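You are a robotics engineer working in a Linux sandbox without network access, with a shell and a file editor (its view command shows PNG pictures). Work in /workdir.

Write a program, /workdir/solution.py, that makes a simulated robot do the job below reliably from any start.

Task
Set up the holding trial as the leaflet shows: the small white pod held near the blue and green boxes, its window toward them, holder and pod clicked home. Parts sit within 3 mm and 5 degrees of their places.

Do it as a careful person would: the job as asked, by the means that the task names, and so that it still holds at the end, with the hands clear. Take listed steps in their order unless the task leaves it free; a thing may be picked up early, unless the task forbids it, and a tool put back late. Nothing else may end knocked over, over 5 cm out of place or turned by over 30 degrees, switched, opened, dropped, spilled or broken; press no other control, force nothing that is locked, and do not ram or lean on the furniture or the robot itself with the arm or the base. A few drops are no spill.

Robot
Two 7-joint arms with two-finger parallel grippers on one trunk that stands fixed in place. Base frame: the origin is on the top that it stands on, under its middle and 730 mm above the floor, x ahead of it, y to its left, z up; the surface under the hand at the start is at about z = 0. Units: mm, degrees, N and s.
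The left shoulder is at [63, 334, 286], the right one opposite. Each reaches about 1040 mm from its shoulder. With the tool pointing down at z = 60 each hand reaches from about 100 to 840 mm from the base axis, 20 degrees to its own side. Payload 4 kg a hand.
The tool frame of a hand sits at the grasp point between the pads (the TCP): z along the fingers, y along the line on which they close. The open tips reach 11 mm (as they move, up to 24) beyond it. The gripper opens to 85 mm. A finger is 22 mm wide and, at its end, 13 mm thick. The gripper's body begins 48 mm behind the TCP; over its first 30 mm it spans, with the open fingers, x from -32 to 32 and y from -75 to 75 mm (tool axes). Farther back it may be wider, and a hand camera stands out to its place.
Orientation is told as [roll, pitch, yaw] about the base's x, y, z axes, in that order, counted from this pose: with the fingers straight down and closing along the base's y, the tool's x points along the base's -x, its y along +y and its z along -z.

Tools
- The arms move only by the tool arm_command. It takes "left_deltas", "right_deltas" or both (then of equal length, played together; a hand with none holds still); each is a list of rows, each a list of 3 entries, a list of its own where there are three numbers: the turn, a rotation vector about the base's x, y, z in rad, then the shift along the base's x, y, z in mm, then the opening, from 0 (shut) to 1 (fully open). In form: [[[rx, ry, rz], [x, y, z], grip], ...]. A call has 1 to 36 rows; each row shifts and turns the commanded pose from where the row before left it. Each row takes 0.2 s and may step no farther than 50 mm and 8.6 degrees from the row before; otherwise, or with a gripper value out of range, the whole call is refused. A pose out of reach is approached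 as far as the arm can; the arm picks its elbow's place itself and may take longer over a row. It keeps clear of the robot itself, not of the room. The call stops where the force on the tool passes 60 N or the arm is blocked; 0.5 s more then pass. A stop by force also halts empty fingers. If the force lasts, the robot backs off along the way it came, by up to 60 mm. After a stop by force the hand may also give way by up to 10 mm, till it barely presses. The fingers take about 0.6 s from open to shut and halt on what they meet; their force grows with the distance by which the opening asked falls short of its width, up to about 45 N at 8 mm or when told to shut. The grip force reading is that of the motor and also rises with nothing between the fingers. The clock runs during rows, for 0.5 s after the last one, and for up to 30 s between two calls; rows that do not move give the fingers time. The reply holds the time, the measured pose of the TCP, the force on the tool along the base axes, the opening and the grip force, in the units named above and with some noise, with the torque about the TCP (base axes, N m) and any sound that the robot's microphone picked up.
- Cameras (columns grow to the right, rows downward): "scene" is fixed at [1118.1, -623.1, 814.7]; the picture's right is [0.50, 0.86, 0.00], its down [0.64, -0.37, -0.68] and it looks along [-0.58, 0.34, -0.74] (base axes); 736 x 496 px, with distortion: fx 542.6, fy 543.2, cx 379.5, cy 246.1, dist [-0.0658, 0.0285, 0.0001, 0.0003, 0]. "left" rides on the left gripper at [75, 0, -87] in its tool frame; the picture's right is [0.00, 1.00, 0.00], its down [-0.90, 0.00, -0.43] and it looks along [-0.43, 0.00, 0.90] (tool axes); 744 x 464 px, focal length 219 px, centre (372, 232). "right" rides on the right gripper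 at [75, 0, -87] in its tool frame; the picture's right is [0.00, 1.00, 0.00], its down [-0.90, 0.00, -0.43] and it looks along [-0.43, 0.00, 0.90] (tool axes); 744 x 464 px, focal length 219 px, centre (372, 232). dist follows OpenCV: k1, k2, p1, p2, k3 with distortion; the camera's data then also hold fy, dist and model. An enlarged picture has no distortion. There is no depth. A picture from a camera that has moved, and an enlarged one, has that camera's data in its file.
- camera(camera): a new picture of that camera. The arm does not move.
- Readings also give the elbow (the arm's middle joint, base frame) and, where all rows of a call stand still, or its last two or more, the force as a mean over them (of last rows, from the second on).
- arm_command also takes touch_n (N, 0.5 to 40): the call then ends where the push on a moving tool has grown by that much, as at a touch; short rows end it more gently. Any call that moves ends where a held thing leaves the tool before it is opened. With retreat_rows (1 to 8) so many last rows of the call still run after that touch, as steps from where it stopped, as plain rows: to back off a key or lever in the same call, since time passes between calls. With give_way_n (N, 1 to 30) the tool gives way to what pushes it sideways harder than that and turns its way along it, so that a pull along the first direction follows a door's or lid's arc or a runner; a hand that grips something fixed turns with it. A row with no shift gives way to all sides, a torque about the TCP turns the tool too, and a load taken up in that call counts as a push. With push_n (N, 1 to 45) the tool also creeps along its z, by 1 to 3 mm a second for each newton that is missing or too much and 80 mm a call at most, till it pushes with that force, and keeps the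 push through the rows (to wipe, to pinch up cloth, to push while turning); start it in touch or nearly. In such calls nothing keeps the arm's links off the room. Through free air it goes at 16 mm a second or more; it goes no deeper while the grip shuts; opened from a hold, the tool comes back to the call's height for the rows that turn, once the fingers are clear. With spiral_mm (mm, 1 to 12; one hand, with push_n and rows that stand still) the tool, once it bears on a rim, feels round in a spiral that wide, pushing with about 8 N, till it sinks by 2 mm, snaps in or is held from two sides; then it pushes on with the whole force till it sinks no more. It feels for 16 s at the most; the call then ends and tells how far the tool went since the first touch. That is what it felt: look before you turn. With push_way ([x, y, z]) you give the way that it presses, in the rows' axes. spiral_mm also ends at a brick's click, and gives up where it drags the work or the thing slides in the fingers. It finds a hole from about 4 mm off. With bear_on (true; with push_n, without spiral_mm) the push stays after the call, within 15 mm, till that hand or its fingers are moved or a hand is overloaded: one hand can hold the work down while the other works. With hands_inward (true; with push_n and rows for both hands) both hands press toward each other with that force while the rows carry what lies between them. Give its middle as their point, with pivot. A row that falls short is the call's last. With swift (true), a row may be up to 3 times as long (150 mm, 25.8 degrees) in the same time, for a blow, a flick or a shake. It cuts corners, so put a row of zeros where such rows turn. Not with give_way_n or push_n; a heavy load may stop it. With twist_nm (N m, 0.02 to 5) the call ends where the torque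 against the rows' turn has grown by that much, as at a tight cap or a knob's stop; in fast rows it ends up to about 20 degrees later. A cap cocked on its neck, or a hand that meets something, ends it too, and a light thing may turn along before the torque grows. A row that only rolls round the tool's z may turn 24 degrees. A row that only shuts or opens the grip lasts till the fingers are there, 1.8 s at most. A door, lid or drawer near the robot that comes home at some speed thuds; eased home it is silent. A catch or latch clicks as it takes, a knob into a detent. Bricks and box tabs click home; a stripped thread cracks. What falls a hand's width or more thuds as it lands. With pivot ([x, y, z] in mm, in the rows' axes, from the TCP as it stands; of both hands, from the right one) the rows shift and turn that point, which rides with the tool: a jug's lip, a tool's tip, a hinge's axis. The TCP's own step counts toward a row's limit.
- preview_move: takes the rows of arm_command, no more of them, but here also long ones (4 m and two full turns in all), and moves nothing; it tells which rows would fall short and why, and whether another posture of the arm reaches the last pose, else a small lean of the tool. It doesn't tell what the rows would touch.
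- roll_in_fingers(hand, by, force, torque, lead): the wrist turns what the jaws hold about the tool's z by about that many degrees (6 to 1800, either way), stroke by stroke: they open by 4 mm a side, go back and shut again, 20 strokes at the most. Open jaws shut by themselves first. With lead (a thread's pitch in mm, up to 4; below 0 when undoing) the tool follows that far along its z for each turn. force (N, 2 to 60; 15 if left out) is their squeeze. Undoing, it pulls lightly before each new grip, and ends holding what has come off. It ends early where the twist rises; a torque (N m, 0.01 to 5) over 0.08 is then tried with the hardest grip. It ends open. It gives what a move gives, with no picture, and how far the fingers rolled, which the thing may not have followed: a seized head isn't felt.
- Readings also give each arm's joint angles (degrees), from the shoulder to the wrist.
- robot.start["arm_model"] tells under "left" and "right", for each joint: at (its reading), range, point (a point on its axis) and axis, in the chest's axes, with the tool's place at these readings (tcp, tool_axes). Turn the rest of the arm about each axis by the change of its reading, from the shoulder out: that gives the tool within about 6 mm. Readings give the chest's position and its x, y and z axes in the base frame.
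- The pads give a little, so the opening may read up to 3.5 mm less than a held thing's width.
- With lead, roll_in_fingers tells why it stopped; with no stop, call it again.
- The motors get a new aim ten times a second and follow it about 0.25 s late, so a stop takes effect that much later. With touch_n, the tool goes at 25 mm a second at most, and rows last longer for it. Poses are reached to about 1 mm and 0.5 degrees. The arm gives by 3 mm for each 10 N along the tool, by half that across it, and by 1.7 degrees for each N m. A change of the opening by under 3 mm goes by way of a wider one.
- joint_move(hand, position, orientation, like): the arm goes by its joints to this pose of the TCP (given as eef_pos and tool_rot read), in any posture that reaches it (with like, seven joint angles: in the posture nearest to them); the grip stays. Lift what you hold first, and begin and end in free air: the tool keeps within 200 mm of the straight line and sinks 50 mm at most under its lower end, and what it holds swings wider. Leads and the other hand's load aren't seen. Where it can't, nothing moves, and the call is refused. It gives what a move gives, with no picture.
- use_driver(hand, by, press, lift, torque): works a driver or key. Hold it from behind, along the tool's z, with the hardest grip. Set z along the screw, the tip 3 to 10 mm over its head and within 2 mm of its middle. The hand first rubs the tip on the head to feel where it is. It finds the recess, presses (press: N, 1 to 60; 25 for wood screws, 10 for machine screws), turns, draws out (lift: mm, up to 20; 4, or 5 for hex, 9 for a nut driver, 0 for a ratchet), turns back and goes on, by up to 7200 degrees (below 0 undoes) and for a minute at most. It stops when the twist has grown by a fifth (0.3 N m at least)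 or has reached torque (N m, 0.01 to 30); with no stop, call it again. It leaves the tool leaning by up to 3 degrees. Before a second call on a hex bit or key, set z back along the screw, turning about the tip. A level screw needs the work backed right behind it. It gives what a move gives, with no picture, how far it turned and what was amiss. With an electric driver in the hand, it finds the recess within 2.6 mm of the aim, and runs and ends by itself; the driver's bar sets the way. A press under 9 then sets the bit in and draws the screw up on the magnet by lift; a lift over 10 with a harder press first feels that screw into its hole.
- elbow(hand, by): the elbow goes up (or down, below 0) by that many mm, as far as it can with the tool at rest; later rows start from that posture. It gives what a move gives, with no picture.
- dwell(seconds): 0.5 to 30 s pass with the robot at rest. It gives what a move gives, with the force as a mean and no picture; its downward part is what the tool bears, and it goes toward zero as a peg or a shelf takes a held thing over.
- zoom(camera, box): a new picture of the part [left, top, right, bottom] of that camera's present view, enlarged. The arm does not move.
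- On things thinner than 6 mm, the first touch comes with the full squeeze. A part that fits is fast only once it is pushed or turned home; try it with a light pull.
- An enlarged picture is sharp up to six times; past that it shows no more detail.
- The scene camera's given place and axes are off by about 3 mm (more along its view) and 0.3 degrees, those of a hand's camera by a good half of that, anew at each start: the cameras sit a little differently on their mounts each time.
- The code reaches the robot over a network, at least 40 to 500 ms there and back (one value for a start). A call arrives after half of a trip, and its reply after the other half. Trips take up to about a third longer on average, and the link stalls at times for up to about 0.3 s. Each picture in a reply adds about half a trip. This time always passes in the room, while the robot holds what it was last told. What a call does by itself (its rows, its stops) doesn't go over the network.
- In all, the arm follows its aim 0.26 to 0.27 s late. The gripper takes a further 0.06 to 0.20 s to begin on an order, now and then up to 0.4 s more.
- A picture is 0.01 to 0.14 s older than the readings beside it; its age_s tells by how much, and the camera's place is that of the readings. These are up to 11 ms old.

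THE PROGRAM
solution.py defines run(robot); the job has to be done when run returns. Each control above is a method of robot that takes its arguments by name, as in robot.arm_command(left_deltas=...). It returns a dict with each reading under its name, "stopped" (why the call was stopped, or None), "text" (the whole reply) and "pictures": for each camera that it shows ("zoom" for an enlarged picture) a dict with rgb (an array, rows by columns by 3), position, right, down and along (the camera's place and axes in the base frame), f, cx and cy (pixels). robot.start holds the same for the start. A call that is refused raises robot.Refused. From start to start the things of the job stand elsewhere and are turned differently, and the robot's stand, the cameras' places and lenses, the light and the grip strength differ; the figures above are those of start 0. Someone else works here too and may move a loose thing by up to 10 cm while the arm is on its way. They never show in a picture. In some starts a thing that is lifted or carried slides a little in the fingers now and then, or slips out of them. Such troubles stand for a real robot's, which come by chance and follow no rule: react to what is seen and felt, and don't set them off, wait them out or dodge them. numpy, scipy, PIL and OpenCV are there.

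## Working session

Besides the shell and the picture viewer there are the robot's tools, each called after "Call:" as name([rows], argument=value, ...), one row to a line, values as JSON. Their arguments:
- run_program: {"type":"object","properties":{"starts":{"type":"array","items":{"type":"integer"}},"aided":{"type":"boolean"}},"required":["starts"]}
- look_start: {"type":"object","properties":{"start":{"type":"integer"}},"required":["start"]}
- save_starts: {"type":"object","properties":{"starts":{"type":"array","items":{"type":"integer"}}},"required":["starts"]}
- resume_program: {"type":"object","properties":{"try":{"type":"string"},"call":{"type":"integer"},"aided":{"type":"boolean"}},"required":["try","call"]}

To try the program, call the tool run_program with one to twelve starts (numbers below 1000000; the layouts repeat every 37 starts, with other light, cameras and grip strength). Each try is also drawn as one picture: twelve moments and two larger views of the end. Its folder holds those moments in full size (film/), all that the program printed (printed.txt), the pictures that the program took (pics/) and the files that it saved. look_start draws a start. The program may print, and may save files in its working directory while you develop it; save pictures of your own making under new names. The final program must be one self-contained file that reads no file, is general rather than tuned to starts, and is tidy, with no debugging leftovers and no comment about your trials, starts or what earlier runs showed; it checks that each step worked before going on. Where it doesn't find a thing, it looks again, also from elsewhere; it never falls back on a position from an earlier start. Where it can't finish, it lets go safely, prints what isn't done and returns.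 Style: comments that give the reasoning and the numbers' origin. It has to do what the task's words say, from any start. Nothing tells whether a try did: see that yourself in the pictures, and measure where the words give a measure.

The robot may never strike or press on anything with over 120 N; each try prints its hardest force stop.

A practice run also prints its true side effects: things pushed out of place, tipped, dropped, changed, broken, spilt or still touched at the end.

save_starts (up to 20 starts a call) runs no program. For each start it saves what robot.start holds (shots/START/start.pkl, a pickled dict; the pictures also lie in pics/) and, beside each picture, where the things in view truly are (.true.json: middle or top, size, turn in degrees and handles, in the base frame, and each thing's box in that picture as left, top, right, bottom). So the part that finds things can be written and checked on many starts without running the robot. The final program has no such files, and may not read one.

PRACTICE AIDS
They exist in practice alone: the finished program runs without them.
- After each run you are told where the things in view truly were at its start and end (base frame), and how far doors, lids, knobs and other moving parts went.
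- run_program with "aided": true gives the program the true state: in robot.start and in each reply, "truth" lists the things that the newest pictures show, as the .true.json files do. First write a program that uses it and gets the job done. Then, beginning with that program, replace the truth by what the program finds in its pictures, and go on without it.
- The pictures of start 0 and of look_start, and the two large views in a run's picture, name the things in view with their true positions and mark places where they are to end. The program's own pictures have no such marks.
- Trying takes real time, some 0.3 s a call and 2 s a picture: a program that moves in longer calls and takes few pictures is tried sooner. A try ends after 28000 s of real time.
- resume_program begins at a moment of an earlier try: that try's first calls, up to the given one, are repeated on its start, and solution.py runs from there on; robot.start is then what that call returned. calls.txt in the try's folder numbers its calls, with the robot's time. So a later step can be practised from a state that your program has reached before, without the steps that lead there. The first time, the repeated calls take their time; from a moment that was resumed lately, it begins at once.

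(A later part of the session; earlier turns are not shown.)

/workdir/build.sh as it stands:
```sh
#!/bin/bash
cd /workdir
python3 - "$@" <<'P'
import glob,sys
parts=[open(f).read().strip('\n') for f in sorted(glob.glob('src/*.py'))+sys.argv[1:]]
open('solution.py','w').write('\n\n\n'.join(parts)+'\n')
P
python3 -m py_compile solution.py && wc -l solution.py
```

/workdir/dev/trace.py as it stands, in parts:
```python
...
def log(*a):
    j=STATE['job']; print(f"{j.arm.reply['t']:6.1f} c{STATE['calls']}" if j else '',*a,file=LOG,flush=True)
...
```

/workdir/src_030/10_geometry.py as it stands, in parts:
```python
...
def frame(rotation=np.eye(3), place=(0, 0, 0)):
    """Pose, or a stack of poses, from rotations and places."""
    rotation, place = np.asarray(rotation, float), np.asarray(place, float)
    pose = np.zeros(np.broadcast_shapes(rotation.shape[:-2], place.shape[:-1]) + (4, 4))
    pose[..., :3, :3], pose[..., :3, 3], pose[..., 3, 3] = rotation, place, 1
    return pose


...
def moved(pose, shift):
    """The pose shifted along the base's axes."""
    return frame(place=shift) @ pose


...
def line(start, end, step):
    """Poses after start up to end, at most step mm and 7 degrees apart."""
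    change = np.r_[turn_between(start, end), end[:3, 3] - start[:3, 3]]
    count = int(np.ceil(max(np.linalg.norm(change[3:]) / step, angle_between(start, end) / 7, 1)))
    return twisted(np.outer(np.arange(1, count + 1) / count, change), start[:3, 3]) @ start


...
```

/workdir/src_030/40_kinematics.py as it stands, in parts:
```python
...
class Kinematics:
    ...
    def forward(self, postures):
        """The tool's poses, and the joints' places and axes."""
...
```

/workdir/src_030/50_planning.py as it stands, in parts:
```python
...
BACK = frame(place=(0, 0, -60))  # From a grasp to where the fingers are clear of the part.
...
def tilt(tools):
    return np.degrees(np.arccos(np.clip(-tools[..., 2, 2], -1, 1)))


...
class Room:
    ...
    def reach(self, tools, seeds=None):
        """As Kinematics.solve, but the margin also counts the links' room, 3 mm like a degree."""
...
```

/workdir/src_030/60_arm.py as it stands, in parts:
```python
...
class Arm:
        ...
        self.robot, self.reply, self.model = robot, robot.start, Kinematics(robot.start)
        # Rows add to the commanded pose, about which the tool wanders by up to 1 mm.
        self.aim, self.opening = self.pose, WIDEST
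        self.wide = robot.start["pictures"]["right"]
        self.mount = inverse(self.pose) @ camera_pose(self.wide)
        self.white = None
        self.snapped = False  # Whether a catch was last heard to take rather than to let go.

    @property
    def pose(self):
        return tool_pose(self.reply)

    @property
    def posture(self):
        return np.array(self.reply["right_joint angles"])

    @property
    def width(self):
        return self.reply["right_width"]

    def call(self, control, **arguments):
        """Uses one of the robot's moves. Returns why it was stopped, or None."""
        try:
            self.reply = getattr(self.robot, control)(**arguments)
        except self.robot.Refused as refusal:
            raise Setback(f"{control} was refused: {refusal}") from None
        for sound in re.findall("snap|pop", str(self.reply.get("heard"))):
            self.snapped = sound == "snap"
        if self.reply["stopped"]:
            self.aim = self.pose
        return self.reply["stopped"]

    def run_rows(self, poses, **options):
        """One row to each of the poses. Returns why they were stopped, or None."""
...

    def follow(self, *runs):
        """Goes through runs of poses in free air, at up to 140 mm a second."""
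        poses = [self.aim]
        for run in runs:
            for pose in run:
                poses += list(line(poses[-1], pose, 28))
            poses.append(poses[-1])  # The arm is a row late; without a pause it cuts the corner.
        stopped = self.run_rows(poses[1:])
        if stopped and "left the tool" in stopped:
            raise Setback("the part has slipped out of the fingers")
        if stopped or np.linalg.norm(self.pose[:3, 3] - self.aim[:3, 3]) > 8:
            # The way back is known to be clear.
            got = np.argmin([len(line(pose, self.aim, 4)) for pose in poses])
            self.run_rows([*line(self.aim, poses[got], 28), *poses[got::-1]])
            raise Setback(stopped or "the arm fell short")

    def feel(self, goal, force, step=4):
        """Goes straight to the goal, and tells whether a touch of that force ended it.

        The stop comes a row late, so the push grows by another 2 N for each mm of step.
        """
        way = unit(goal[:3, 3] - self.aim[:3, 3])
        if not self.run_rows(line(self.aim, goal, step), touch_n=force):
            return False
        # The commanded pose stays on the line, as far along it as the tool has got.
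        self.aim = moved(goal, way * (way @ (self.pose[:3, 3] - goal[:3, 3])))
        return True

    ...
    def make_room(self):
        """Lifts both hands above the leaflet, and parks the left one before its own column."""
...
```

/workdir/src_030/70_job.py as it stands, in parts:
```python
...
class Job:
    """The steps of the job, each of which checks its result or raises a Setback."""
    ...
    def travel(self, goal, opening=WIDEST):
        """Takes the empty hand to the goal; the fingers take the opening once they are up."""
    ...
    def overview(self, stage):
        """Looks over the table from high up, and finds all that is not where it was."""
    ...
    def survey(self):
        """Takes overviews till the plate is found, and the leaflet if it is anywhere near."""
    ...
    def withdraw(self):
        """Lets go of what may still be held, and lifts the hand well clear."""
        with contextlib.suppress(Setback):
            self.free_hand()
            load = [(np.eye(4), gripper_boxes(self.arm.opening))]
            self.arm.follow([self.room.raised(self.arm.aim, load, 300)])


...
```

```bash
cd /workdir && cat src/10_geometry.py src/20_shapes.py; cat dev/trace.py dev/x9.py
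```

```text
"""Set up the holding trial as its leaflet shows.

The green box goes into the plate's pocket, the blue box into the green one's, the holder
into the plate's socket and the pod into the holder's cup. All four end up turned like the
plate, so that the pod's window faces the boxes.

The right arm does the work. Things are found by fitting their known edges and colours to
pictures. Each part is looked at before it is gripped, in the hand and after it is let go;
a part that lies, or is out of easy reach, is first set down upright on a free spot.

Units are mm, degrees, N and s. A pose is a 4 x 4 matrix in the base frame.
"""
import contextlib
import functools
import itertools
import math
import re

import cv2
import numpy as np
from scipy import ndimage
from scipy.spatial import ConvexHull
from scipy.spatial.transform import Rotation

X, Y, Z = np.eye(3)


class Setback(Exception):
    """A step did not work out; the caller looks again and tries anew."""


class DeadEnd(Setback):
    """A setback in which nothing was touched, and which a new try seldom mends."""


# ---------------------------------------------------------------------------- geometry

def unit(v):
    return v / (np.linalg.norm(v, axis=-1, keepdims=True) + 1e-12)


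def turn(axis, degrees):
    """Rotation matrix, or a stack of them for several angles."""
    return Rotation.from_rotvec(np.multiply.outer(np.radians(degrees), axis)).as_matrix()


def frame(rotation=np.eye(3), place=(0, 0, 0)):
    """Pose, or a stack of poses, from rotations and places."""
    rotation, place = np.asarray(rotation, float), np.asarray(place, float)
    pose = np.zeros(np.broadcast_shapes(rotation.shape[:-2], place.shape[:-1]) + (4, 4))
    pose[..., :3, :3], pose[..., :3, 3], pose[..., 3, 3] = rotation, place, 1
    return pose


def inverse(pose):
    return np.linalg.inv(pose)


def moved(pose, shift):
    """The pose shifted along the base's axes."""
    return frame(place=shift) @ pose


def apply(pose, points):
    points = np.asarray(points, float)
    if points.ndim == 1:
        return pose[..., :3, :3] @ points + pose[..., :3, 3]
    return points @ np.swapaxes(pose[..., :3, :3], -1, -2) + pose[..., None, :3, 3]


def twisted(vector, about=(0, 0, 0)):
    """The small motion (rotation vector in rad, then shift) about a point, as a pose."""
    rotation = Rotation.from_rotvec(vector[..., :3]).as_matrix()
    return frame(rotation, vector[..., 3:] + about - rotation @ np.asarray(about, float))


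def turn_between(start, end):
    """Rotation vector (rad, base axes) that turns one pose into the other."""
    change = end[..., :3, :3] @ np.swapaxes(start[..., :3, :3], -1, -2)
    return Rotation.from_matrix(change).as_rotvec()


def angle_between(start, end):
    return np.degrees(np.linalg.norm(turn_between(start, end), axis=-1))


def line(start, end, step):
    """Poses after start up to end, at most step mm and 7 degrees apart."""
    change = np.r_[turn_between(start, end), end[:3, 3] - start[:3, 3]]
    count = int(np.ceil(max(np.linalg.norm(change[3:]) / step, angle_between(start, end) / 7, 1)))
    return twisted(np.outer(np.arange(1, count + 1) / count, change), start[:3, 3]) @ start


def box(x, y, z):
    """A box as its lowest and highest corner; a single number is a half width."""
    return np.array([(-s, s) if np.isscalar(s) else sorted(s) for s in (x, y, z)], float).T


def corners(solid):
    return np.array(list(itertools.product(*solid.T)))


def hull(boxes):
    """The one box round several, as a set of boxes."""
    return np.array([[boxes[:, 0].min(0), boxes[:, 1].max(0)]])


def lowest(poses, boxes):
    """The height of the boxes' lowest corner at each pose."""
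    up, middle, half = poses[..., 2, :3], boxes.mean(1), (boxes[:, 1] - boxes[:, 0]) / 2
    return (up @ middle.T - abs(up) @ half.T).min(-1) + poses[..., 2, 3]


def widened(boxes, margin):
    return boxes + [[-margin], [margin]]


def distance_to(points, pose, boxes):
    """How far each point is from the nearest of the boxes."""
    own = ((points - pose[:3, 3]) @ pose[:3, :3])[..., None, :]
    return np.linalg.norm(own - np.clip(own, boxes[:, 0], boxes[:, 1]), axis=-1).min(-1)


def pierced(points, eye, boxes):
    """Whether the sight line from each point to the eye passes through one of the boxes."""
    points = np.asarray(points, np.float32)
    way = (eye - points).astype(np.float32)
    way[np.abs(way) < 1e-6] = 1e-6
    hit = np.zeros(points.shape[:-1], bool)
    for low, high in np.asarray(boxes, np.float32):
        a, b = (low - points) / way, (high - points) / way
        near, far = np.minimum(a, b), np.maximum(a, b)
        enter = np.maximum(np.maximum(near[..., 0], near[..., 1]), near[..., 2])
        leave = np.minimum(np.minimum(far[..., 0], far[..., 1]), far[..., 2])
        hit |= (leave > enter) & (leave > 0) & (enter < 1)
    return hit


def hidden(points, eyes, solids):
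    """The same for solids, each given as its pose and its boxes."""
    points, eyes = np.broadcast_arrays(points, eyes)
    hit = np.zeros(points.shape[:-1], bool)
    for pose, boxes in solids:
        ends, starts = ((v[~hit] - pose[:3, 3]) @ pose[:3, :3] for v in (points, eyes))
        behind = pierced(ends, starts, hull(boxes))
        behind[behind] = pierced(ends[behind], starts[behind], boxes)
        hit[~hit] = behind
    return hit


def gap(poses, boxes, other_pose, other_boxes):
    """Least gap between two sets of boxes, for each pose of the first; below 0 if they overlap.

    By the separating axis theorem: it is the widest gap along the 15 axes of a pair.
    """
    own = (inverse(other_pose) @ poses).astype(np.float32)
    sides = np.swapaxes(own[:, :3, :3], 1, 2)
    fixed = np.broadcast_to(np.eye(3, dtype=np.float32), sides.shape)
    crossed = np.cross(sides[:, :, None], fixed[:, None]).reshape(-1, 9, 3)
    crossed[np.linalg.norm(crossed, axis=2) < 1e-3] = Z
    axes = np.concatenate([sides, fixed, unit(crossed)], axis=1)

    def spans(directions, solids):
        low, high = solids.astype(np.float32).transpose(1, 2, 0)
        return directions @ (high + low) / 2, abs(directions) @ (high - low) / 2

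    middle, half = spans(axes @ own[:, :3, :3], boxes)
    other_middle, other_half = spans(axes, other_boxes)
    middle = middle + axes @ own[:, :3, 3:]
    apart = abs(middle[..., None] - other_middle[:, :, None]) - half[..., None]
    return (apart - other_half[:, :, None]).max(1).min((1, 2))
# ------------------------------------------------------------------------------ shapes
# Sizes are measured from enlarged pictures. Each part's frame has its origin in the middle
# of its underside, z up, and x toward the socket's end of the plate when it is in place.

ROUNDING = 0.3  # Edges are rounded by about 1 mm, so they show 0.3 mm inside the sharp box.


def outline(solid, axis, side, skip=0.0):
    """The four edges of one face of a box, each shortened by skip at both ends."""
    a, b = [k for k in range(3) if k != axis]
    edges = []
    for along, across in ((a, b), (b, a)):
        for end in (0, 1):
            edge = solid.copy()
            edge[:, axis], edge[:, across] = solid[side, axis], solid[end, across]
            edge[:, along] += (skip, -skip)
            edges.append(edge)
    return edges


def posts(solid):
    """The four upright edges of a box."""
    return list(corners(solid).reshape(4, 2, 3))


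def cage(solid, inset=ROUNDING):
    """All twelve edges of a box."""
    solid = widened(solid, -inset)
    return outline(solid, 2, 0) + outline(solid, 2, 1) + posts(solid)


def hollowed(solid, hole):
    """The floor and the four walls that a hole from above leaves of a box."""
    pieces = []
    for axis, side in ((2, 0), (0, 0), (0, 1), (1, 0), (1, 1)):
        piece = solid.copy()
        piece[1 - side, axis] = hole[side, axis]
        pieces.append(piece)
    return pieces


def speckles(solid, colour):
    """Four spots of a colour on each face of a box."""
    middle, half = solid.mean(0), (solid[1] - solid[0]) / 2
    return [(middle + half * np.roll((side, a, b), axis), colour)
            for axis in range(3) for side in (-1, 1) for a in (-0.6, 0.6) for b in (-0.6, 0.6)]


def along_edges(edges, spacing):
    """Points on the edges, clear of the corners, and the edges' directions there."""
    points, ways = [], []
    for start, end in np.array(edges, float):
        count = max(1, round(np.linalg.norm(end - start) / spacing))
        shares = 0.08 + 0.84 * (np.arange(count) + 0.5) / count
        points += [start + (end - start) * share for share in shares]
        ways += [unit(end - start)] * count
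    return np.array(points), np.array(ways)


UPRIGHT = [np.eye(3)]
LYING = [turn(axis, angle) for axis in (X, Y) for angle in (90, -90)]
ANY_FACE = UPRIGHT + LYING + [turn(X, 180)]
HALF_TURNS = [np.eye(3), turn(Z, 180), turn(X, 180), turn(Y, 180)]


class Shape:
    """What a thing looks like, and the room it takes.

    boxes: its solid. edges: the lines it shows. spots: points with their colour.
    key: the colour that gives it away and the point where that is. rests: how it can lie.
    alike: turns about its middle after which it looks similar. same: those that change nothing.
    grips: the axes along which the fingers may close, each with the box that they then hold.
    """

    def __init__(self, name, boxes, edges, spots, key, rests=UPRIGHT, alike=UPRIGHT,
                 same=UPRIGHT, grips=()):
        self.name, self.boxes, self.rests, self.grips = name, np.array(boxes), rests, grips
        self.key_colour, self.key_point = key[0], np.array(key[1], float)
        self.bounds = hull(self.boxes)[0]
        self.middle = self.bounds.mean(0)
        self.radius = np.linalg.norm(self.bounds[1] - self.middle)
        self.alike, self.same = (np.array([frame(r, self.middle - r @ self.middle) for r in turns])
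                                 for turns in (alike, same))
        self.sparse = along_edges(edges, self.radius / 5)
        self.spacing = min(self.radius / 25, 6)
        self.dense = along_edges(edges, self.spacing)
        self.spots = np.array([point for point, _ in spots], float)
        self.spot_colours = np.array([colour for _, colour in spots])

    def resting(self, rotations, floor=0.0):
        """Poses with these rotations, the middle over the origin, the lowest corner on a floor."""
        places = -rotations @ self.middle
        places[..., 2] = floor - lowest(frame(rotations), self.boxes)
        return frame(rotations, places)

    def error(self, pose, goal):
        """Distance and angle from a pose to the nearest one that counts as the goal."""
        distance = np.linalg.norm(apply(pose, self.middle) - apply(goal, self.middle))
        return distance, angle_between(pose, goal @ self.same).min()


def plate_shape():
    slab, pocket = box(115, 60, (0, 15.5)), box((-78.6, 6.6), 28.6, (9, 15.5))
    collar, socket = box((44, 88), 22, (15.5, 34)), box((50.5, 81.5), 15.5, (16, 34))
    label = box((-80, 20), (-54, -38), (15.5, 15.5))
    rim = widened(collar, -ROUNDING)
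    edges = (outline(slab, 2, 1, skip=8) + outline(pocket, 2, 1) + outline(rim, 2, 1, skip=2)
             + outline(socket, 2, 1) + outline(label, 2, 1))
    spots = [((x, y, 16), "yellow") for x in (-76, -55, -30, -5, 16) for y in (-52, -40)]
    spots += [((x, y, 16), "dark") for x in (-100, 30, 102) for y in (-45, 0, 45)]
    return Shape("plate", hollowed(slab, pocket) + hollowed(collar, socket), edges, spots,
                 key=("yellow", (-30, -46, 16)))


def green_shape():
    body, pocket = box(42, 28, (0, 42)), box((-13.6, 37.6), 22.6, (34, 42))
    # It is too long to grip end to end, but the pocket's thick wall can be pinched that way.
    wall, solid_end = box((-42, -13.6), 22.6, (34, 42)), box((-42, -13.6), 28, (0, 42))
    return Shape("green box", hollowed(body, pocket), cage(body) + cage(pocket, 0),
                 speckles(body, "green"), key=("green", (0, 0, 21)), rests=ANY_FACE,
                 alike=HALF_TURNS, grips=[(0, wall), (1, body), (2, solid_end)])


def blue_shape():
    body = box(25, 22, (0, 62))
    return Shape("blue box", [body], cage(body), speckles(body, "blue"),
                 key=("blue", (0, 0, 31)), rests=UPRIGHT + LYING[::2], same=HALF_TURNS,
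                 grips=[(0, body), (1, body), (2, body)])


def holder_shape():
    foot, stem = box(15, 15, (0, 32)), box(6.5, 6.5, (32, 71))
    cup, well = box(17.5, 22.5, (71, 90)), box(14.4, 19.4, (76, 90))
    tabs = [box((14.4, 18.4), (6 * side, 16 * side), (90, 113)) for side in (1, -1)]
    edges = cage(foot) + cage(cup) + outline(well, 2, 1) + outline(well, 2, 0)
    spots = speckles(cup, "black")
    for tab in tabs:
        shank = tab - [[0, 0, 0], [0, 0, 6]]  # The last 6 mm taper to an edge at the back.
        edges += posts(shank) + outline(tab, 0, 1)[1:2]
        spots += speckles(shank, "orange")[:8]
    return Shape("holder", [foot, stem] + hollowed(cup, well) + tabs, edges, spots,
                 key=("orange", (16, 0, 101)), rests=UPRIGHT + LYING, alike=HALF_TURNS[:2],
                 grips=[(0, cup), (1, cup)])


def pod_shape():
    body, top = box(14, 19, (0, 57)), box(11.3, 16.3, (57, 60))
    window = box((-14.2, -14.2), 12, (30.2, 50))
    spots = [(point, "white") for point, _ in speckles(body, "white")
             if point[0] > -14 or point[2] < 28]
    for y, z in itertools.product((-8, 8), (35, 41, 47)):
        # Where the window would be if the pod were turned, it is white.
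        spots += [((-14, y, z), "black"), ((14, y, z), "white"), ((14, y, 60 - z), "white")]
    spots += [((x, y, 60), "white") for x in (-7, 7) for y in (-10, 10)]
    # Its upright edges are less rounded than its lower ones, and those at the top not at all.
    edges = (outline(widened(body, -ROUNDING), 2, 0) + posts(widened(body, -ROUNDING / 2))
             + outline(body, 2, 1) + outline(top, 2, 1) + outline(window, 0, 0))
    return Shape("pod", [body, top], edges, spots, key=("pale corner", (0, 0, 30)),
                 rests=ANY_FACE, alike=HALF_TURNS,
                 grips=[(0, body), (1, body), (2, box(11.3, 16.3, (0, 60)))])


def leaflet_shape():
    """A board that leans back at 60 degrees; x runs along its foot and y up its face."""
    board, top_view = box(210, (3, 303), (-4, 0)), box((58, 196), (31, 103), (0, 0))
    rules = [((-202, y, 0), (202, y, 0)) for y in (142, 274)]
    rules += [((x, low, 0), (x, high, 0)) for x, low, high in
              ((-100, 9, 274), (52, 9, 142), (0, 142, 274), (100, 142, 274))]
    drawn = {"green": [(-62, 205), (-38, 208), (-46, 48), (89, 67), (-15, 260)],
             "blue": [(114, 67), (-34, 78), (42, 217), (83, 260)],
             "dark": [(68, 67), (142, 85), (185, 42), (-172, 186), (-72, 36)],
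             "white": [(-175, 105), (-70, 115), (125, 19), (120, 290), (-165, 228), (20, 25)]}
    spots = [((x, y, 0), colour) for colour, places in drawn.items() for x, y in places]
    prop = [box(190, (50, 190), (-85, -4)), box(190, (80, 130), (-135, -4))]
    return Shape("leaflet", [board] + prop, outline(board, 2, 1) + outline(top_view, 2, 1) + rules,
                 spots, key=("green", (-50, 205, 0)), rests=[turn(X, 60)])


PLATE, LEAFLET = plate_shape(), leaflet_shape()
GREEN, BLUE, HOLDER, POD = green_shape(), blue_shape(), holder_shape(), pod_shape()

# The leaflet's steps in their order: what each part goes into, and its origin's place there.
SEATS = {GREEN: (PLATE, (-36, 0, 9)), BLUE: (GREEN, (12, 0, 34)),
         HOLDER: (PLATE, (66, 0, 16)), POD: (HOLDER, (0, 0, 75.7))}
DEPTHS = {GREEN: 6.5, BLUE: 8, HOLDER: 18, POD: 14.3}  # From each seat's rim to its floor.
PARTS = list(SEATS)
CLICKING = (HOLDER, POD)

WIDEST = 85.0


def finger_reach(width):
    """How far the tips stand beyond the TCP; the fingers swing forward as they shut."""
    return 24 - 13 * (width / WIDEST) ** 3


def gripper_boxes(width):
    """The gripper in its tool frame, measured from pictures of it. The pads come first."""
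    half, tip = width / 2, finger_reach(width)
    fingers = [(11, half, half + 13, tip - 38, tip),  # pad
               (15, half, half + 33, tip - 60, tip - 38),  # knuckle
               (18, np.clip(half - 1, 0, 28), half + 10, -80, tip - 52),  # inner link
               (14, 55, 75, -105, -37)]  # outer link
    boxes = [box(x, (side * y0, side * y1), (z0, z1))
             for x, y0, y1, z0, z1 in fingers for side in (1, -1)]
    return np.array(boxes + [box(22, 42, (-105, -56)),  # palm
                             box(46, 46, (-310, -105)),  # body and wrist
                             box((-53, -30), 18, (-122, -84)),  # box opposite the camera
                             box((40, 83), 46, (-166, -137)),  # bracket over the camera
                             box((40, 99), 17, (-124, -85))])  # camera
import pickle, time, traceback
NAMES={'trial plate':PLATE,'green trial box':GREEN,'blue trial box':BLUE,'pod holder':HOLDER,'small white pod':POD,'leaflet':LEAFLET}
LOG=open('log.txt','w'); STATE=dict(job=None,truth={},n=0,calls=0); VIEWS=[]
def log(*a):
    j=STATE['job']; print(f"{j.arm.reply['t']:6.1f} c{STATE['calls']}" if j else '',*a,file=LOG,flush=True)
def desc(shape,pose):
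    if pose is None: return 'None'
    c=apply(pose,shape.middle); R=pose[:3,:3]
    return f"({c[0]:.1f},{c[1]:.1f},{c[2]:.1f}) y{np.degrees(np.arctan2(R[1,0],R[0,0])):.1f} t{np.degrees(np.arccos(np.clip(R[2,2],-1,1))):.1f}"
def tr(shape):
    t=STATE['truth'].get(shape); return f"T{tuple(int(x) for x in t['centre'])} y{t['yaw']:.0f} t{t['tilt']}" if t else ''
def wrap(owner,name,before=None,after=None):
    f=getattr(owner,name) if not isinstance(owner,dict) else owner[name]
    def g(*a,**k):
        if before: before(*a,**k)
        t0=time.time()
        try: r=f(*a,**k)
        except Setback as e:
            if not getattr(e,'told',0): e.told=1; log('!! SETBACK in',name,':',e)
            raise
        if after: after(r,time.time()-t0,*a,**k)
        return r
    if isinstance(owner,dict): owner[name]=g
    else: setattr(owner,name,g)
class Spy:
    def __init__(s,robot): s.r=robot; s.start=robot.start; s.Refused=robot.Refused
    def __getattr__(s,n):
        def f(**k):
            STATE['calls']+=1
            r=getattr(s.r,n)(**k)
            for t in r.get('truth',[]):
                if t['name'] in NAMES: STATE['truth'][NAMES[t['name']]]=t
            if r.get('stopped') or r.get('heard'):
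                log('   ',n,{a:b for a,b in k.items() if 'deltas' not in a and a!='push_way'},'heard',r.get('heard'),str(r['stopped'])[:70].replace('(right hand)',''),r.get('right_eef_pos'),'w',r.get('right_width'),r.get('the right tool went since the first touch',''))
            if n=='joint_move':
                d=np.round(np.array(k['like'])-STATE['job'].arm.posture)
                if abs(d).max()>15: log('    posture fix',d)
            if n in('zoom','camera'): STATE['pic']=list(r['pictures'].values())[0]
            return r
        return f
def _look(v,dt,arm,*a):
    v.id=len(VIEWS); j=STATE['job']
    p=dict(STATE['pic']); p['rgb']=cv2.imencode('.png',p['rgb'])[1]
    VIEWS.append(dict(pic=p,tool=arm.pose,mount=arm.mount,white=arm.white,width=arm.width,poses={k.name:x for k,x in j.poses.items()},held=j.held and j.held.name,hold=j.hold,truth={k.name:t for k,t in STATE['truth'].items()},call=STATE['calls']))
wrap(Arm,'look',after=_look)
def _search(r,dt,shape,views,others,keys,*a,**k):
    k='leaning' if len(keys[1])>200 else ''; keys=keys[0]
    if not r: log('  search',shape.name,'nothing',len(keys),'keys',tr(shape)); return
    b=r[0]; riv=[f for f in r if shape.error(f.pose,b.pose)[1]>30 or shape.error(f.pose,b.pose)[0]>25]
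    log(f"  search {shape.name[:5]} v{[v.id for v in views]} m{b.match:.2f} e{b.evidence:.0f} iv{b.in_view:.1f}",desc(shape,b.pose),tr(shape),f"rival m{riv[0].match:.2f} e{riv[0].evidence:.0f}" if riv else '',k or '',f'{dt:.0f}s')
wrap(globals(),'search',after=_search)
def _lastview(job):
    p=VIEWS[-1]['pic']; return View(dict(p,rgb=cv2.imdecode(p['rgb'],1)),job.arm.pose@job.arm.mount,job.arm.white,[(job.arm.pose,gripper_boxes(job.arm.width)[:-2])])
def _conf(r,dt,job,shape,pose):
    o=job.room.solids(shape)+([(job.arm.pose@job.hold,job.held.boxes)] if job.held else [])
    f=Fit(shape,r,[_lastview(job)],o); log(f'  confirm {shape.name[:5]} v{len(VIEWS)-1} m{f.match:.2f} iv{f.in_view:.2f} moved',np.round(shape.error(r,pose),1),desc(shape,r),tr(shape))
wrap(Job,'confirm',after=_conf)
def _mh0(job): STATE['hold']=job.hold
def _mh(r,dt,job):
    d=job.hold@inverse(STATE['hold']); m=job.held.middle
    p=VIEWS[-1]['pic']; v=View(dict(p,rgb=cv2.imdecode(p['rgb'],1)),job.arm.pose@job.arm.mount,job.arm.white,[(job.arm.pose,gripper_boxes(job.arm.width)[:-2])])
    f=Fit(job.held,job.arm.pose@job.hold,[v],job.room.solids())
    log(f'  hold v{len(VIEWS)-1} m{f.match:.2f} change',np.round(apply(job.hold,m)-apply(STATE['hold'],m),1),np.round(np.degrees(turn_between(STATE['hold'],job.hold)),1),desc(job.held,job.arm.pose@job.hold),tr(job.held),f'{dt:.0f}s')
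wrap(Job,'measure_hold',_mh0,_mh)
wrap(Job,'calibrate',after=lambda r,dt,job: log('calibrated',np.round(job.arm.mount[:3,3],2),desc(PLATE,job.poses[PLATE]),tr(PLATE)))
wrap(Job,'overview',before=lambda job,*a: log('overview',a))
wrap(Job,'step',before=lambda job,part: log('STEP',part.name))
for n in ('examine','pick','insert','carry','set_down','move_aside','travel','free_hand','find','check_grip'): wrap(Job,n)
wrap(Job,'push_home',after=lambda r,dt,job,t: log('  push_home',r,'snapped',job.arm.snapped,'err place',np.round(job.held.error(job.arm.pose@job.hold,job.room.place(job.held)),1),'F',job.arm.reply['right_wrist_force']))
def _tf(r,dt,room,part,grips,targets):
    if r is None: log('  transfer: none',len(targets[0]),f'{dt:.0f}s'); return
    w,g,t=r; log(f'  transfer w{w:.0f} tilt {tilt(room.poses[part]@g):.0f}->{tilt(t@g):.0f} tip',np.round(apply(g,finger_reach(w)*Z)),'to',desc(part,t),'q',np.round(room.model.solve(np.array([room.poses[part]@g,t@g]))[0]).astype(int).tolist(),f'{dt:.0f}s')
wrap(Room,'transfer',after=_tf)
# PRESSLOG
def _p0(arm,home): STATE['home']=home
def _p1(r,dt,arm,home): STATE['home']=None
wrap(Arm,'press',_p0,_p1)
def _rr(r,dt,arm,poses,**k):
    h=STATE.get('home')
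    if h is not None:
        j=STATE['job']; p=arm.pose@j.hold; t=h@j.hold
        log('     press aim',np.round((arm.aim-h)[:3,3],1),'tool',np.round((arm.pose-h)[:3,3],1),'rot',np.round(np.degrees(turn_between(h,arm.pose)),1),'F',arm.reply['right_wrist_force'],'snap',arm.snapped)
wrap(Arm,'run_rows',after=_rr)
_init=Job.__init__
def _ji(s,robot): _init(s,Spy(robot)); STATE['job']=s
Job.__init__=_ji
_run=run
def run(robot):
    t0=time.time()
    try: _run(robot)
    except Exception: log(traceback.format_exc()); raise
    finally:
        log('END',{k.name[:5]:(tuple(int(x) for x in t['centre']),t['yaw'],t['tilt']) for k,t in STATE['truth'].items()},'undone',[p.name for p in STATE['job'].undone()],f'real {time.time()-t0:.0f}s, cpu {time.process_time():.0f}s, pics {len(VIEWS)}')
        pickle.dump(dict(views=VIEWS,start={k:v for k,v in robot.start.items() if k!='pictures'}),open('views.pkl','wb'))
def _short(r,dt,arm,poses,**k):
    if not r and not k and STATE.get('home') is None and np.linalg.norm((arm.pose-arm.aim)[:3,3])>4: log('    SHORT',np.round((arm.pose-arm.aim)[:3,3],1),np.round(arm.pose[:3,3]),arm.posture,len(poses),arm.reply['text'][-200:].replace('\n',' '))
wrap(Arm,'run_rows',after=_short)
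# practice only: lets parts go in mid-carry to exercise the recovery
_rng=np.random.default_rng(int(time.time()*1000)%2**32)
_left={GREEN:int(_rng.random()<0.4),BLUE:int(_rng.random()<0.7),HOLDER:1,POD:2}
_follow=Arm.follow
def follow(self,*runs):
    j=STATE['job']
    if j.held and len(runs)>=3 and _left[j.held]>0 and j.held not in j.poses and np.linalg.norm((runs[-1][-1]@j.hold)[:2,3]-j.room.place(j.held)[:2,3])<10:
        _left[j.held]-=1
        poses=[self.aim]
        for r in runs:
            for p in r: poses+=list(line(poses[-1],p,28))
        k=len(poses)-1-int(_rng.choice([0,1,2,3,4,5,6,7,8]))
        k=max(k,1)
        _follow(self,poses[1:k+1])
        if _rng.random()<0.5: _follow(self,[moved(self.aim,_rng.normal(size=3)*(6,6,0))])
        log('DROP',j.held.name,desc(j.held,self.pose@j.hold))
        self.open_to(j.span+8); self.run_rows([self.aim]*2); _follow(self,[moved(self.aim,70*Z)]); self.open_to(0)
        raise Setback('dropped on purpose')
    return _follow(self,*runs)
Arm.follow=follow
```

```bash
cd /workdir && grep -n -v "SHORT\|press aim" runs/030_start255/log.txt | tail -70 | cut -c1-220 | head -70; grep -n SHORT runs/030_start255/log.txt | head -3 | cut -c1-420
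```

```text
186:1248.4 c540 !! SETBACK in travel : the arm fell short
189:1251.1 c542 !! SETBACK in travel : the arm fell short
190:1251.1 c542 !! SETBACK in overview : the hand can't get up for an overview
191:1251.1 c542 overview (0,)
194:1253.8 c544 !! SETBACK in travel : the arm fell short
197:1256.5 c546 !! SETBACK in travel : the arm fell short
200:1259.3 c548 !! SETBACK in travel : the arm fell short
203:1262.0 c550 !! SETBACK in travel : the arm fell short
204:1262.0 c550 !! SETBACK in overview : the hand can't get up for an overview
205:1262.0 c550 overview (0,)
208:1264.7 c552 !! SETBACK in travel : the arm fell short
211:1267.4 c554 !! SETBACK in travel : the arm fell short
214:1270.2 c556 !! SETBACK in travel : the arm fell short
217:1272.9 c558 !! SETBACK in travel : the arm fell short
218:1272.9 c558 !! SETBACK in overview : the hand can't get up for an overview
219:1272.9 c558 overview (0,)
222:1275.5 c560 !! SETBACK in travel : the arm fell short
225:1278.3 c562 !! SETBACK in travel : the arm fell short
228:1281.0 c564 !! SETBACK in travel : the arm fell short
231:1283.7 c566 !! SETBACK in travel : the arm fell short
232:1283.7 c566 !! SETBACK in overview : the hand can't get up for an overview
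233:1283.7 c566 overview (0,)
236:1286.4 c568 !! SETBACK in travel : the arm fell short
239:1289.1 c570 !! SETBACK in travel : the arm fell short
242:1291.8 c572 !! SETBACK in travel : the arm fell short
245:1294.5 c574 !! SETBACK in travel : the arm fell short
246:1294.5 c574 !! SETBACK in overview : the hand can't get up for an overview
247:1294.5 c574 overview (0,)
250:1297.2 c576 !! SETBACK in travel : the arm fell short
253:1299.8 c578 !! SETBACK in travel : the arm fell short
256:1302.6 c580 !! SETBACK in travel : the arm fell short
259:1305.3 c582 !! SETBACK in travel : the arm fell short
260:1305.3 c582 !! SETBACK in overview : the hand can't get up for an overview
261:1305.3 c582 overview (0,)
264:1308.0 c584 !! SETBACK in travel : the arm fell short
267:1310.7 c586 !! SETBACK in travel : the arm fell short
270:1313.4 c588 !! SETBACK in travel : the arm fell short
273:1316.1 c590 !! SETBACK in travel : the arm fell short
274:1316.1 c590 !! SETBACK in overview : the hand can't get up for an overview
275:1316.1 c590 overview (0,)
278:1318.8 c592 !! SETBACK in travel : the arm fell short
281:1321.5 c594 !! SETBACK in travel : the arm fell short
284:1324.2 c596 !! SETBACK in travel : the arm fell short
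287:1326.9 c598 !! SETBACK in travel : the arm fell short
288:1326.9 c598 !! SETBACK in overview : the hand can't get up for an overview
289:1326.9 c598 overview (0,)
292:1329.6 c600 !! SETBACK in travel : the arm fell short
295:1332.3 c602 !! SETBACK in travel : the arm fell short
298:1335.0 c604 !! SETBACK in travel : the arm fell short
301:1337.7 c606 !! SETBACK in travel : the arm fell short
302:1337.7 c606 !! SETBACK in overview : the hand can't get up for an overview
303:1337.7 c606 overview (0,)
306:1340.4 c608 !! SETBACK in travel : the arm fell short
309:1343.1 c610 !! SETBACK in travel : the arm fell short
312:1345.8 c612 !! SETBACK in travel : the arm fell short
315:1348.5 c614 !! SETBACK in travel : the arm fell short
316:1348.5 c614 !! SETBACK in overview : the hand can't get up for an overview
317:1348.5 c614 overview (0,)
320:1351.2 c616 !! SETBACK in travel : the arm fell short
323:1353.8 c618 !! SETBACK in travel : the arm fell short
326:1356.5 c620 !! SETBACK in travel : the arm fell short
329:1359.2 c622 !! SETBACK in travel : the arm fell short
330:1359.2 c622 !! SETBACK in overview : the hand can't get up for an overview
331:1359.2 c622 overview (0,)
334:1362.0 c624 !! SETBACK in travel : the arm fell short
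337:1364.7 c626 !! SETBACK in travel : the arm fell short
340:1367.4 c628 !! SETBACK in travel : the arm fell short
343:1370.1 c630 !! SETBACK in travel : the arm fell short
344:1370.1 c630 !! SETBACK in overview : the hand can't get up for an overview
347:1372.7 c632 END {'green': ((545, -312, 30), 135.0, 0), 'blue ': ((537, -304, 74), 135.0, 0), 'holde': ((473, -239, 73), 135.0, 1), 'pod': ((423, -71, 18), 129.0, 90), 'leafl': ((357, -539, 133), 134.0, 0), 'plate': (
136:1209.2 c511     SHORT [-9.6  0.6 -9.1] [ 501. -130.  248.] [  6.9  58.3 -29.9  40.3   2.9 118.1  -0.8] 2 right_elbow: [415.4, -289.7, 509.4] right joints allow a turn about the tool's z of: [180.0, -180.0] chest position: [-0.1, -0.1, 285.9] chest axes: [[1.0, 0.0, 0.0], [0.0, 1.0, 0.0], [0.0, 0.0, 1.0]]
137:1210.6 c512     SHORT [-9.6  0.6 -9.1] [ 501. -130.  248.] [  6.9  58.3 -29.9  40.3   2.9 118.1  -0.8] 2 right_elbow: [415.4, -289.7, 509.4] right joints allow a turn about the tool's z of: [180.0, -180.0] chest position: [-0.1, -0.1, 285.9] chest axes: [[1.0, 0.0, 0.0], [0.0, 1.0, 0.0], [0.0, 0.0, 1.0]]
139:1212.0 c513     SHORT [-9.6  0.6 -9.1] [ 501. -130.  248.] [  6.9  58.3 -29.9  40.3   2.9 118.1  -0.8] 2 right_elbow: [415.4, -289.7, 509.4] right joints allow a turn about the tool's z of: [180.0, -180.0] chest position: [-0.1, -0.1, 285.9] chest axes: [[1.0, 0.0, 0.0], [0.0, 1.0, 0.0], [0.0, 0.0, 1.0]]
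```

```bash
cd /workdir && grep -n "SHORT\|60 N\|SETBACK\|force" runs/030_start224/log.txt | cut -c1-330 | head -30
```

```text
23: 178.3 c66     arm_command {'touch_n': 5} heard None stopped in row 20 : the force on the tool changed by as mu [663.6, -429.9, 48.7] w 56.0 
33: 256.2 c102 !! SETBACK in carry : dropped on purpose
47: 409.4 c170     SHORT [ 2.7  3.4 13.5] [ 644. -408.  146.] [  -4.    46.4    0.4   66.6    6.9   68.4 -128.4] 3 [364.4, -357.3, 577.8] right joints allow a turn about the tool's z of: [80.0, -330.0] chest position: [-0.2, -0.0, 285.8] chest axes: [[1.0, 0.0, 0.0004], [0.0, 1.0, -0.0003], [-0.0004, 0.0003, 1.0]]
48: 409.4 c171     arm_command {} heard None stopped in row 4 : the force on the tool passed its limit  [646.0, -407.9, 147.1] w 0.1 
49: 411.3 c171 !! SETBACK in pick : the arm fell short
63: 597.5 c259 !! SETBACK in carry : dropped on purpose
73: 730.4 c320 !! SETBACK in pick : the part has slipped out of the fingers
85: 873.4 c388     arm_command {'touch_n': 3} heard None stopped in row 8 : the force on the tool changed by as muc [474.3, -175.2, 41.0] w 45.2 
96: 960.5 c426     arm_command {'touch_n': 5} heard None stopped in row 19 : the force on the tool changed by as mu [588.5, -355.5, 111.1] w 44.9 
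118:1046.5 c475 !! SETBACK in carry : dropped on purpose
133:1220.1 c552 !! SETBACK in carry : dropped on purpose
148:1416.1 c634     arm_command {'touch_n': 3} heard None stopped in row 10 : the force on the tool changed by as mu [458.7, -241.9, 39.4] w 38.2 
159:1525.8 c675     arm_command {'touch_n': 5} heard snap stopped in row 4 : the force on the tool changed by as muc [562.9, -331.7, 133.4] w 38.2 
```

```bash
cd /workdir && python3 - <<'P'
p='src/60_arm.py'; s=open(p).read()
s=s.replace('''    def call(self, control, **arguments):
''','''    @property
    def short(self):
        """Whether the tool has not followed the commanded pose, as at a joint's stop."""
        return np.linalg.norm(self.pose[:3, 3] - self.aim[:3, 3]) > 8

    def call(self, control, **arguments):
''')
s=s.replace('''    def follow(self, *runs):
''','''    def creep(self, poses, force):
        """Runs rows till a touch of that force, and tells whether there was one."""
        touched = self.run_rows(poses, touch_n=force)
        if self.short:  # No later move could start from a commanded pose that is out of reach.
            self.run_rows(line(self.aim, self.pose, 28))
        return touched

    def follow(self, *runs):
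''')
s=s.replace('''        if stopped or np.linalg.norm(self.pose[:3, 3] - self.aim[:3, 3]) > 8:
            # The way back is known to be clear.
            got = np.argmin([len(line(pose, self.aim, 4)) for pose in poses])
            self.run_rows([*line(self.aim, poses[got], 28), *poses[got::-1]])
''','''        if stopped or self.short:
            # The way back is clear, unless the fingers have slid off a part that stuck.
            got = np.argmin([len(line(pose, self.aim, 4)) for pose in poses])
            self.creep([*line(self.aim, poses[got], 28), *poses[got::-1]], 10)
''')
s=s.replace('''        if not self.run_rows(line(self.aim, goal, step), touch_n=force):
''','''        if not self.creep(line(self.aim, goal, step), force):
''')
open(p,'w').write(s)
P
sed -n 128,137p runs/030_start255/log.txt | cut -c1-260; sed -n 505,513p runs/030_start255/calls.txt | cut -c1-200
```

```text
1162.6 c493   search pod v[78, 79] m0.71 e506 iv1.4 (447.6,-102.4,13.5) y-52.1 t89.8 T(447, -102, 14) y-109 t90 rival m0.44 e259  7s
1162.6 c493   transfer w38 tilt 40->50 tip [-6.  0. 34.] to (474.5,-239.8,122.1) y134.7 t0.5 q [[23, 68, 0, 55, -10, 96, -13], [-9, 56, 0, 69, -27, 98, 151]] 2s
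1178.1 c497     posture fix [ -6.  -0. -18.  -0.  12.  -2.  -7.]
1183.3 c500   confirm pod v80 m0.74 iv0.70 moved [0.5 0.8] (447.4,-102.1,13.8) y-148.4 t90.5 T(447, -102, 14) y-109 t90
1194.2 c506   hold v81 m0.72 change [-0.5 -0.1 -0.1] [-0.1  0.2  0. ] (446.8,-100.6,44.7) y-147.0 t90.3 T(447, -101, 45) y-79 t90 3s
1194.2 c507     arm_command {} heard None stopped in row 16 : the held thing left the tool; the comm [471.0, -129.2, 212.1] w 0.0 
1201.0 c507 !! SETBACK in carry : the part has slipped out of the fingers
1207.9 c510 overview (0,)
1209.2 c511     SHORT [-9.6  0.6 -9.1] [ 501. -130.  248.] [  6.9  58.3 -29.9  40.3   2.9 118.1  -0.8] 2 right_elbow: [415.4, -289.7, 509.4] right joints allow a turn about the tool's z of: [180.0, -180.0] chest position: [-0.1, -0.1, 285.9] chest axes: [[1.0,
1210.6 c512     SHORT [-9.6  0.6 -9.1] [ 501. -130.  248.] [  6.9  58.3 -29.9  40.3   2.9 118.1  -0.8] 2 right_elbow: [415.4, -289.7, 509.4] right joints allow a turn about the tool's z of: [180.0, -180.0] chest position: [-0.1, -0.1, 285.9] chest axes: [[1.0,
505 1194.2 s dwell
506 1194.6 s zoom
507 1201.0 s arm_command
508 1202.2 s arm_command
509 1203.9 s arm_command
510 1207.9 s arm_command
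511 1209.2 s arm_command
512 1210.6 s arm_command
513 1212.0 s arm_command
```

```bash
cd /workdir && cat > dev/x10.py <<'P'
# practice only: drives the hand out of reach, to exercise the way back
def _run(robot):
    job=Job(robot); arm=job.arm
    arm.make_room(); job.survey()
    for q in ([10,50,0,50,-10,108,-5],[0,55,0,25,0,100,0]):
        tool=arm.model.forward(np.array([q],float))[0][0]
        log('goal',np.round(tool[:3,3]),tilt(tool))
        job.travel(tool)
        log('there',arm.posture)
        way=BACK@BACK if q[3]>30 else frame(place=(0,0,0))
        goal=arm.aim@way if q[3]>30 else moved(arm.aim,(90,0,0))
        log('feel',arm.feel(goal,10),np.round((arm.pose-arm.aim)[:3,3],1),arm.posture)
        job.overview(0)
        job.travel(tool)
        try: arm.follow([goal])
        except Setback as e: log('follow',e,np.round((arm.pose-arm.aim)[:3,3],1),np.round((arm.pose-tool)[:3,3],1),arm.posture)
        job.overview(0)
    job.withdraw()
P
./build.sh dev/trace.py dev/x10.py
```

```text
1984 solution.py
```

Call:
run_program(starts=[255], aided=true)

```text
start 255: the program crashed; ended at 195 s after 71 calls; force stops 1, the hardest at 89 N; side effects: none; picture: runs/031_start255/film.png
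truly, at the start (base frame, mm): green trial box middle [710.0, -387.0, 21.0], turned 116.0 degrees; blue trial box middle [792.0, -542.0, 31.0], turned -31.0 degrees; pod holder middle [383.0, -217.0, 27.0], turned -37.0 degrees; small white pod middle [411.0, -106.0, 33.0], turned 50.0 degrees; parts mat middle [342.0, -83.0, 2.0], turned 137.0 degrees; leaflet middle [357.0, -539.0, 133.0], turned 134.0 degrees; trial plate middle [520.0, -286.0, 17.0], turned 135.0 degrees
truly, at the end (base frame, mm): green trial box middle [710.0, -387.0, 21.0], turned 116.0 degrees; blue trial box middle [792.0, -542.0, 31.0], turned -31.0 degrees; pod holder middle [378.0, -206.0, 26.0], turned -18.0 degrees; small white pod middle [407.0, -103.0, 33.0], turned 49.0 degrees; leaflet middle [357.0, -539.0, 133.0], turned 134.0 degrees; trial plate middle [520.0, -286.0, 17.0], turned 135.0 degrees; parts mat middle [341.0, -83.0, 2.0], turned 137.0 degrees
Traceback (most recent call last):
  File "solution.py", line 1957, in run
    try: _run(robot)
         ~~~~^^^^^^^
  File "solution.py", line 1979, in _run
    job.overview(0)
    ~~~~~~~~~~~~^^^
  File "solution.py", line 1884, in g
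    try: r=f(*a,**k)
           ~^^^^^^^^
  File "solution.py", line 1469, in overview
    raise Setback("the hand can't get up for an overview")
<run_path>.Setback: the hand can't get up for an overview
```

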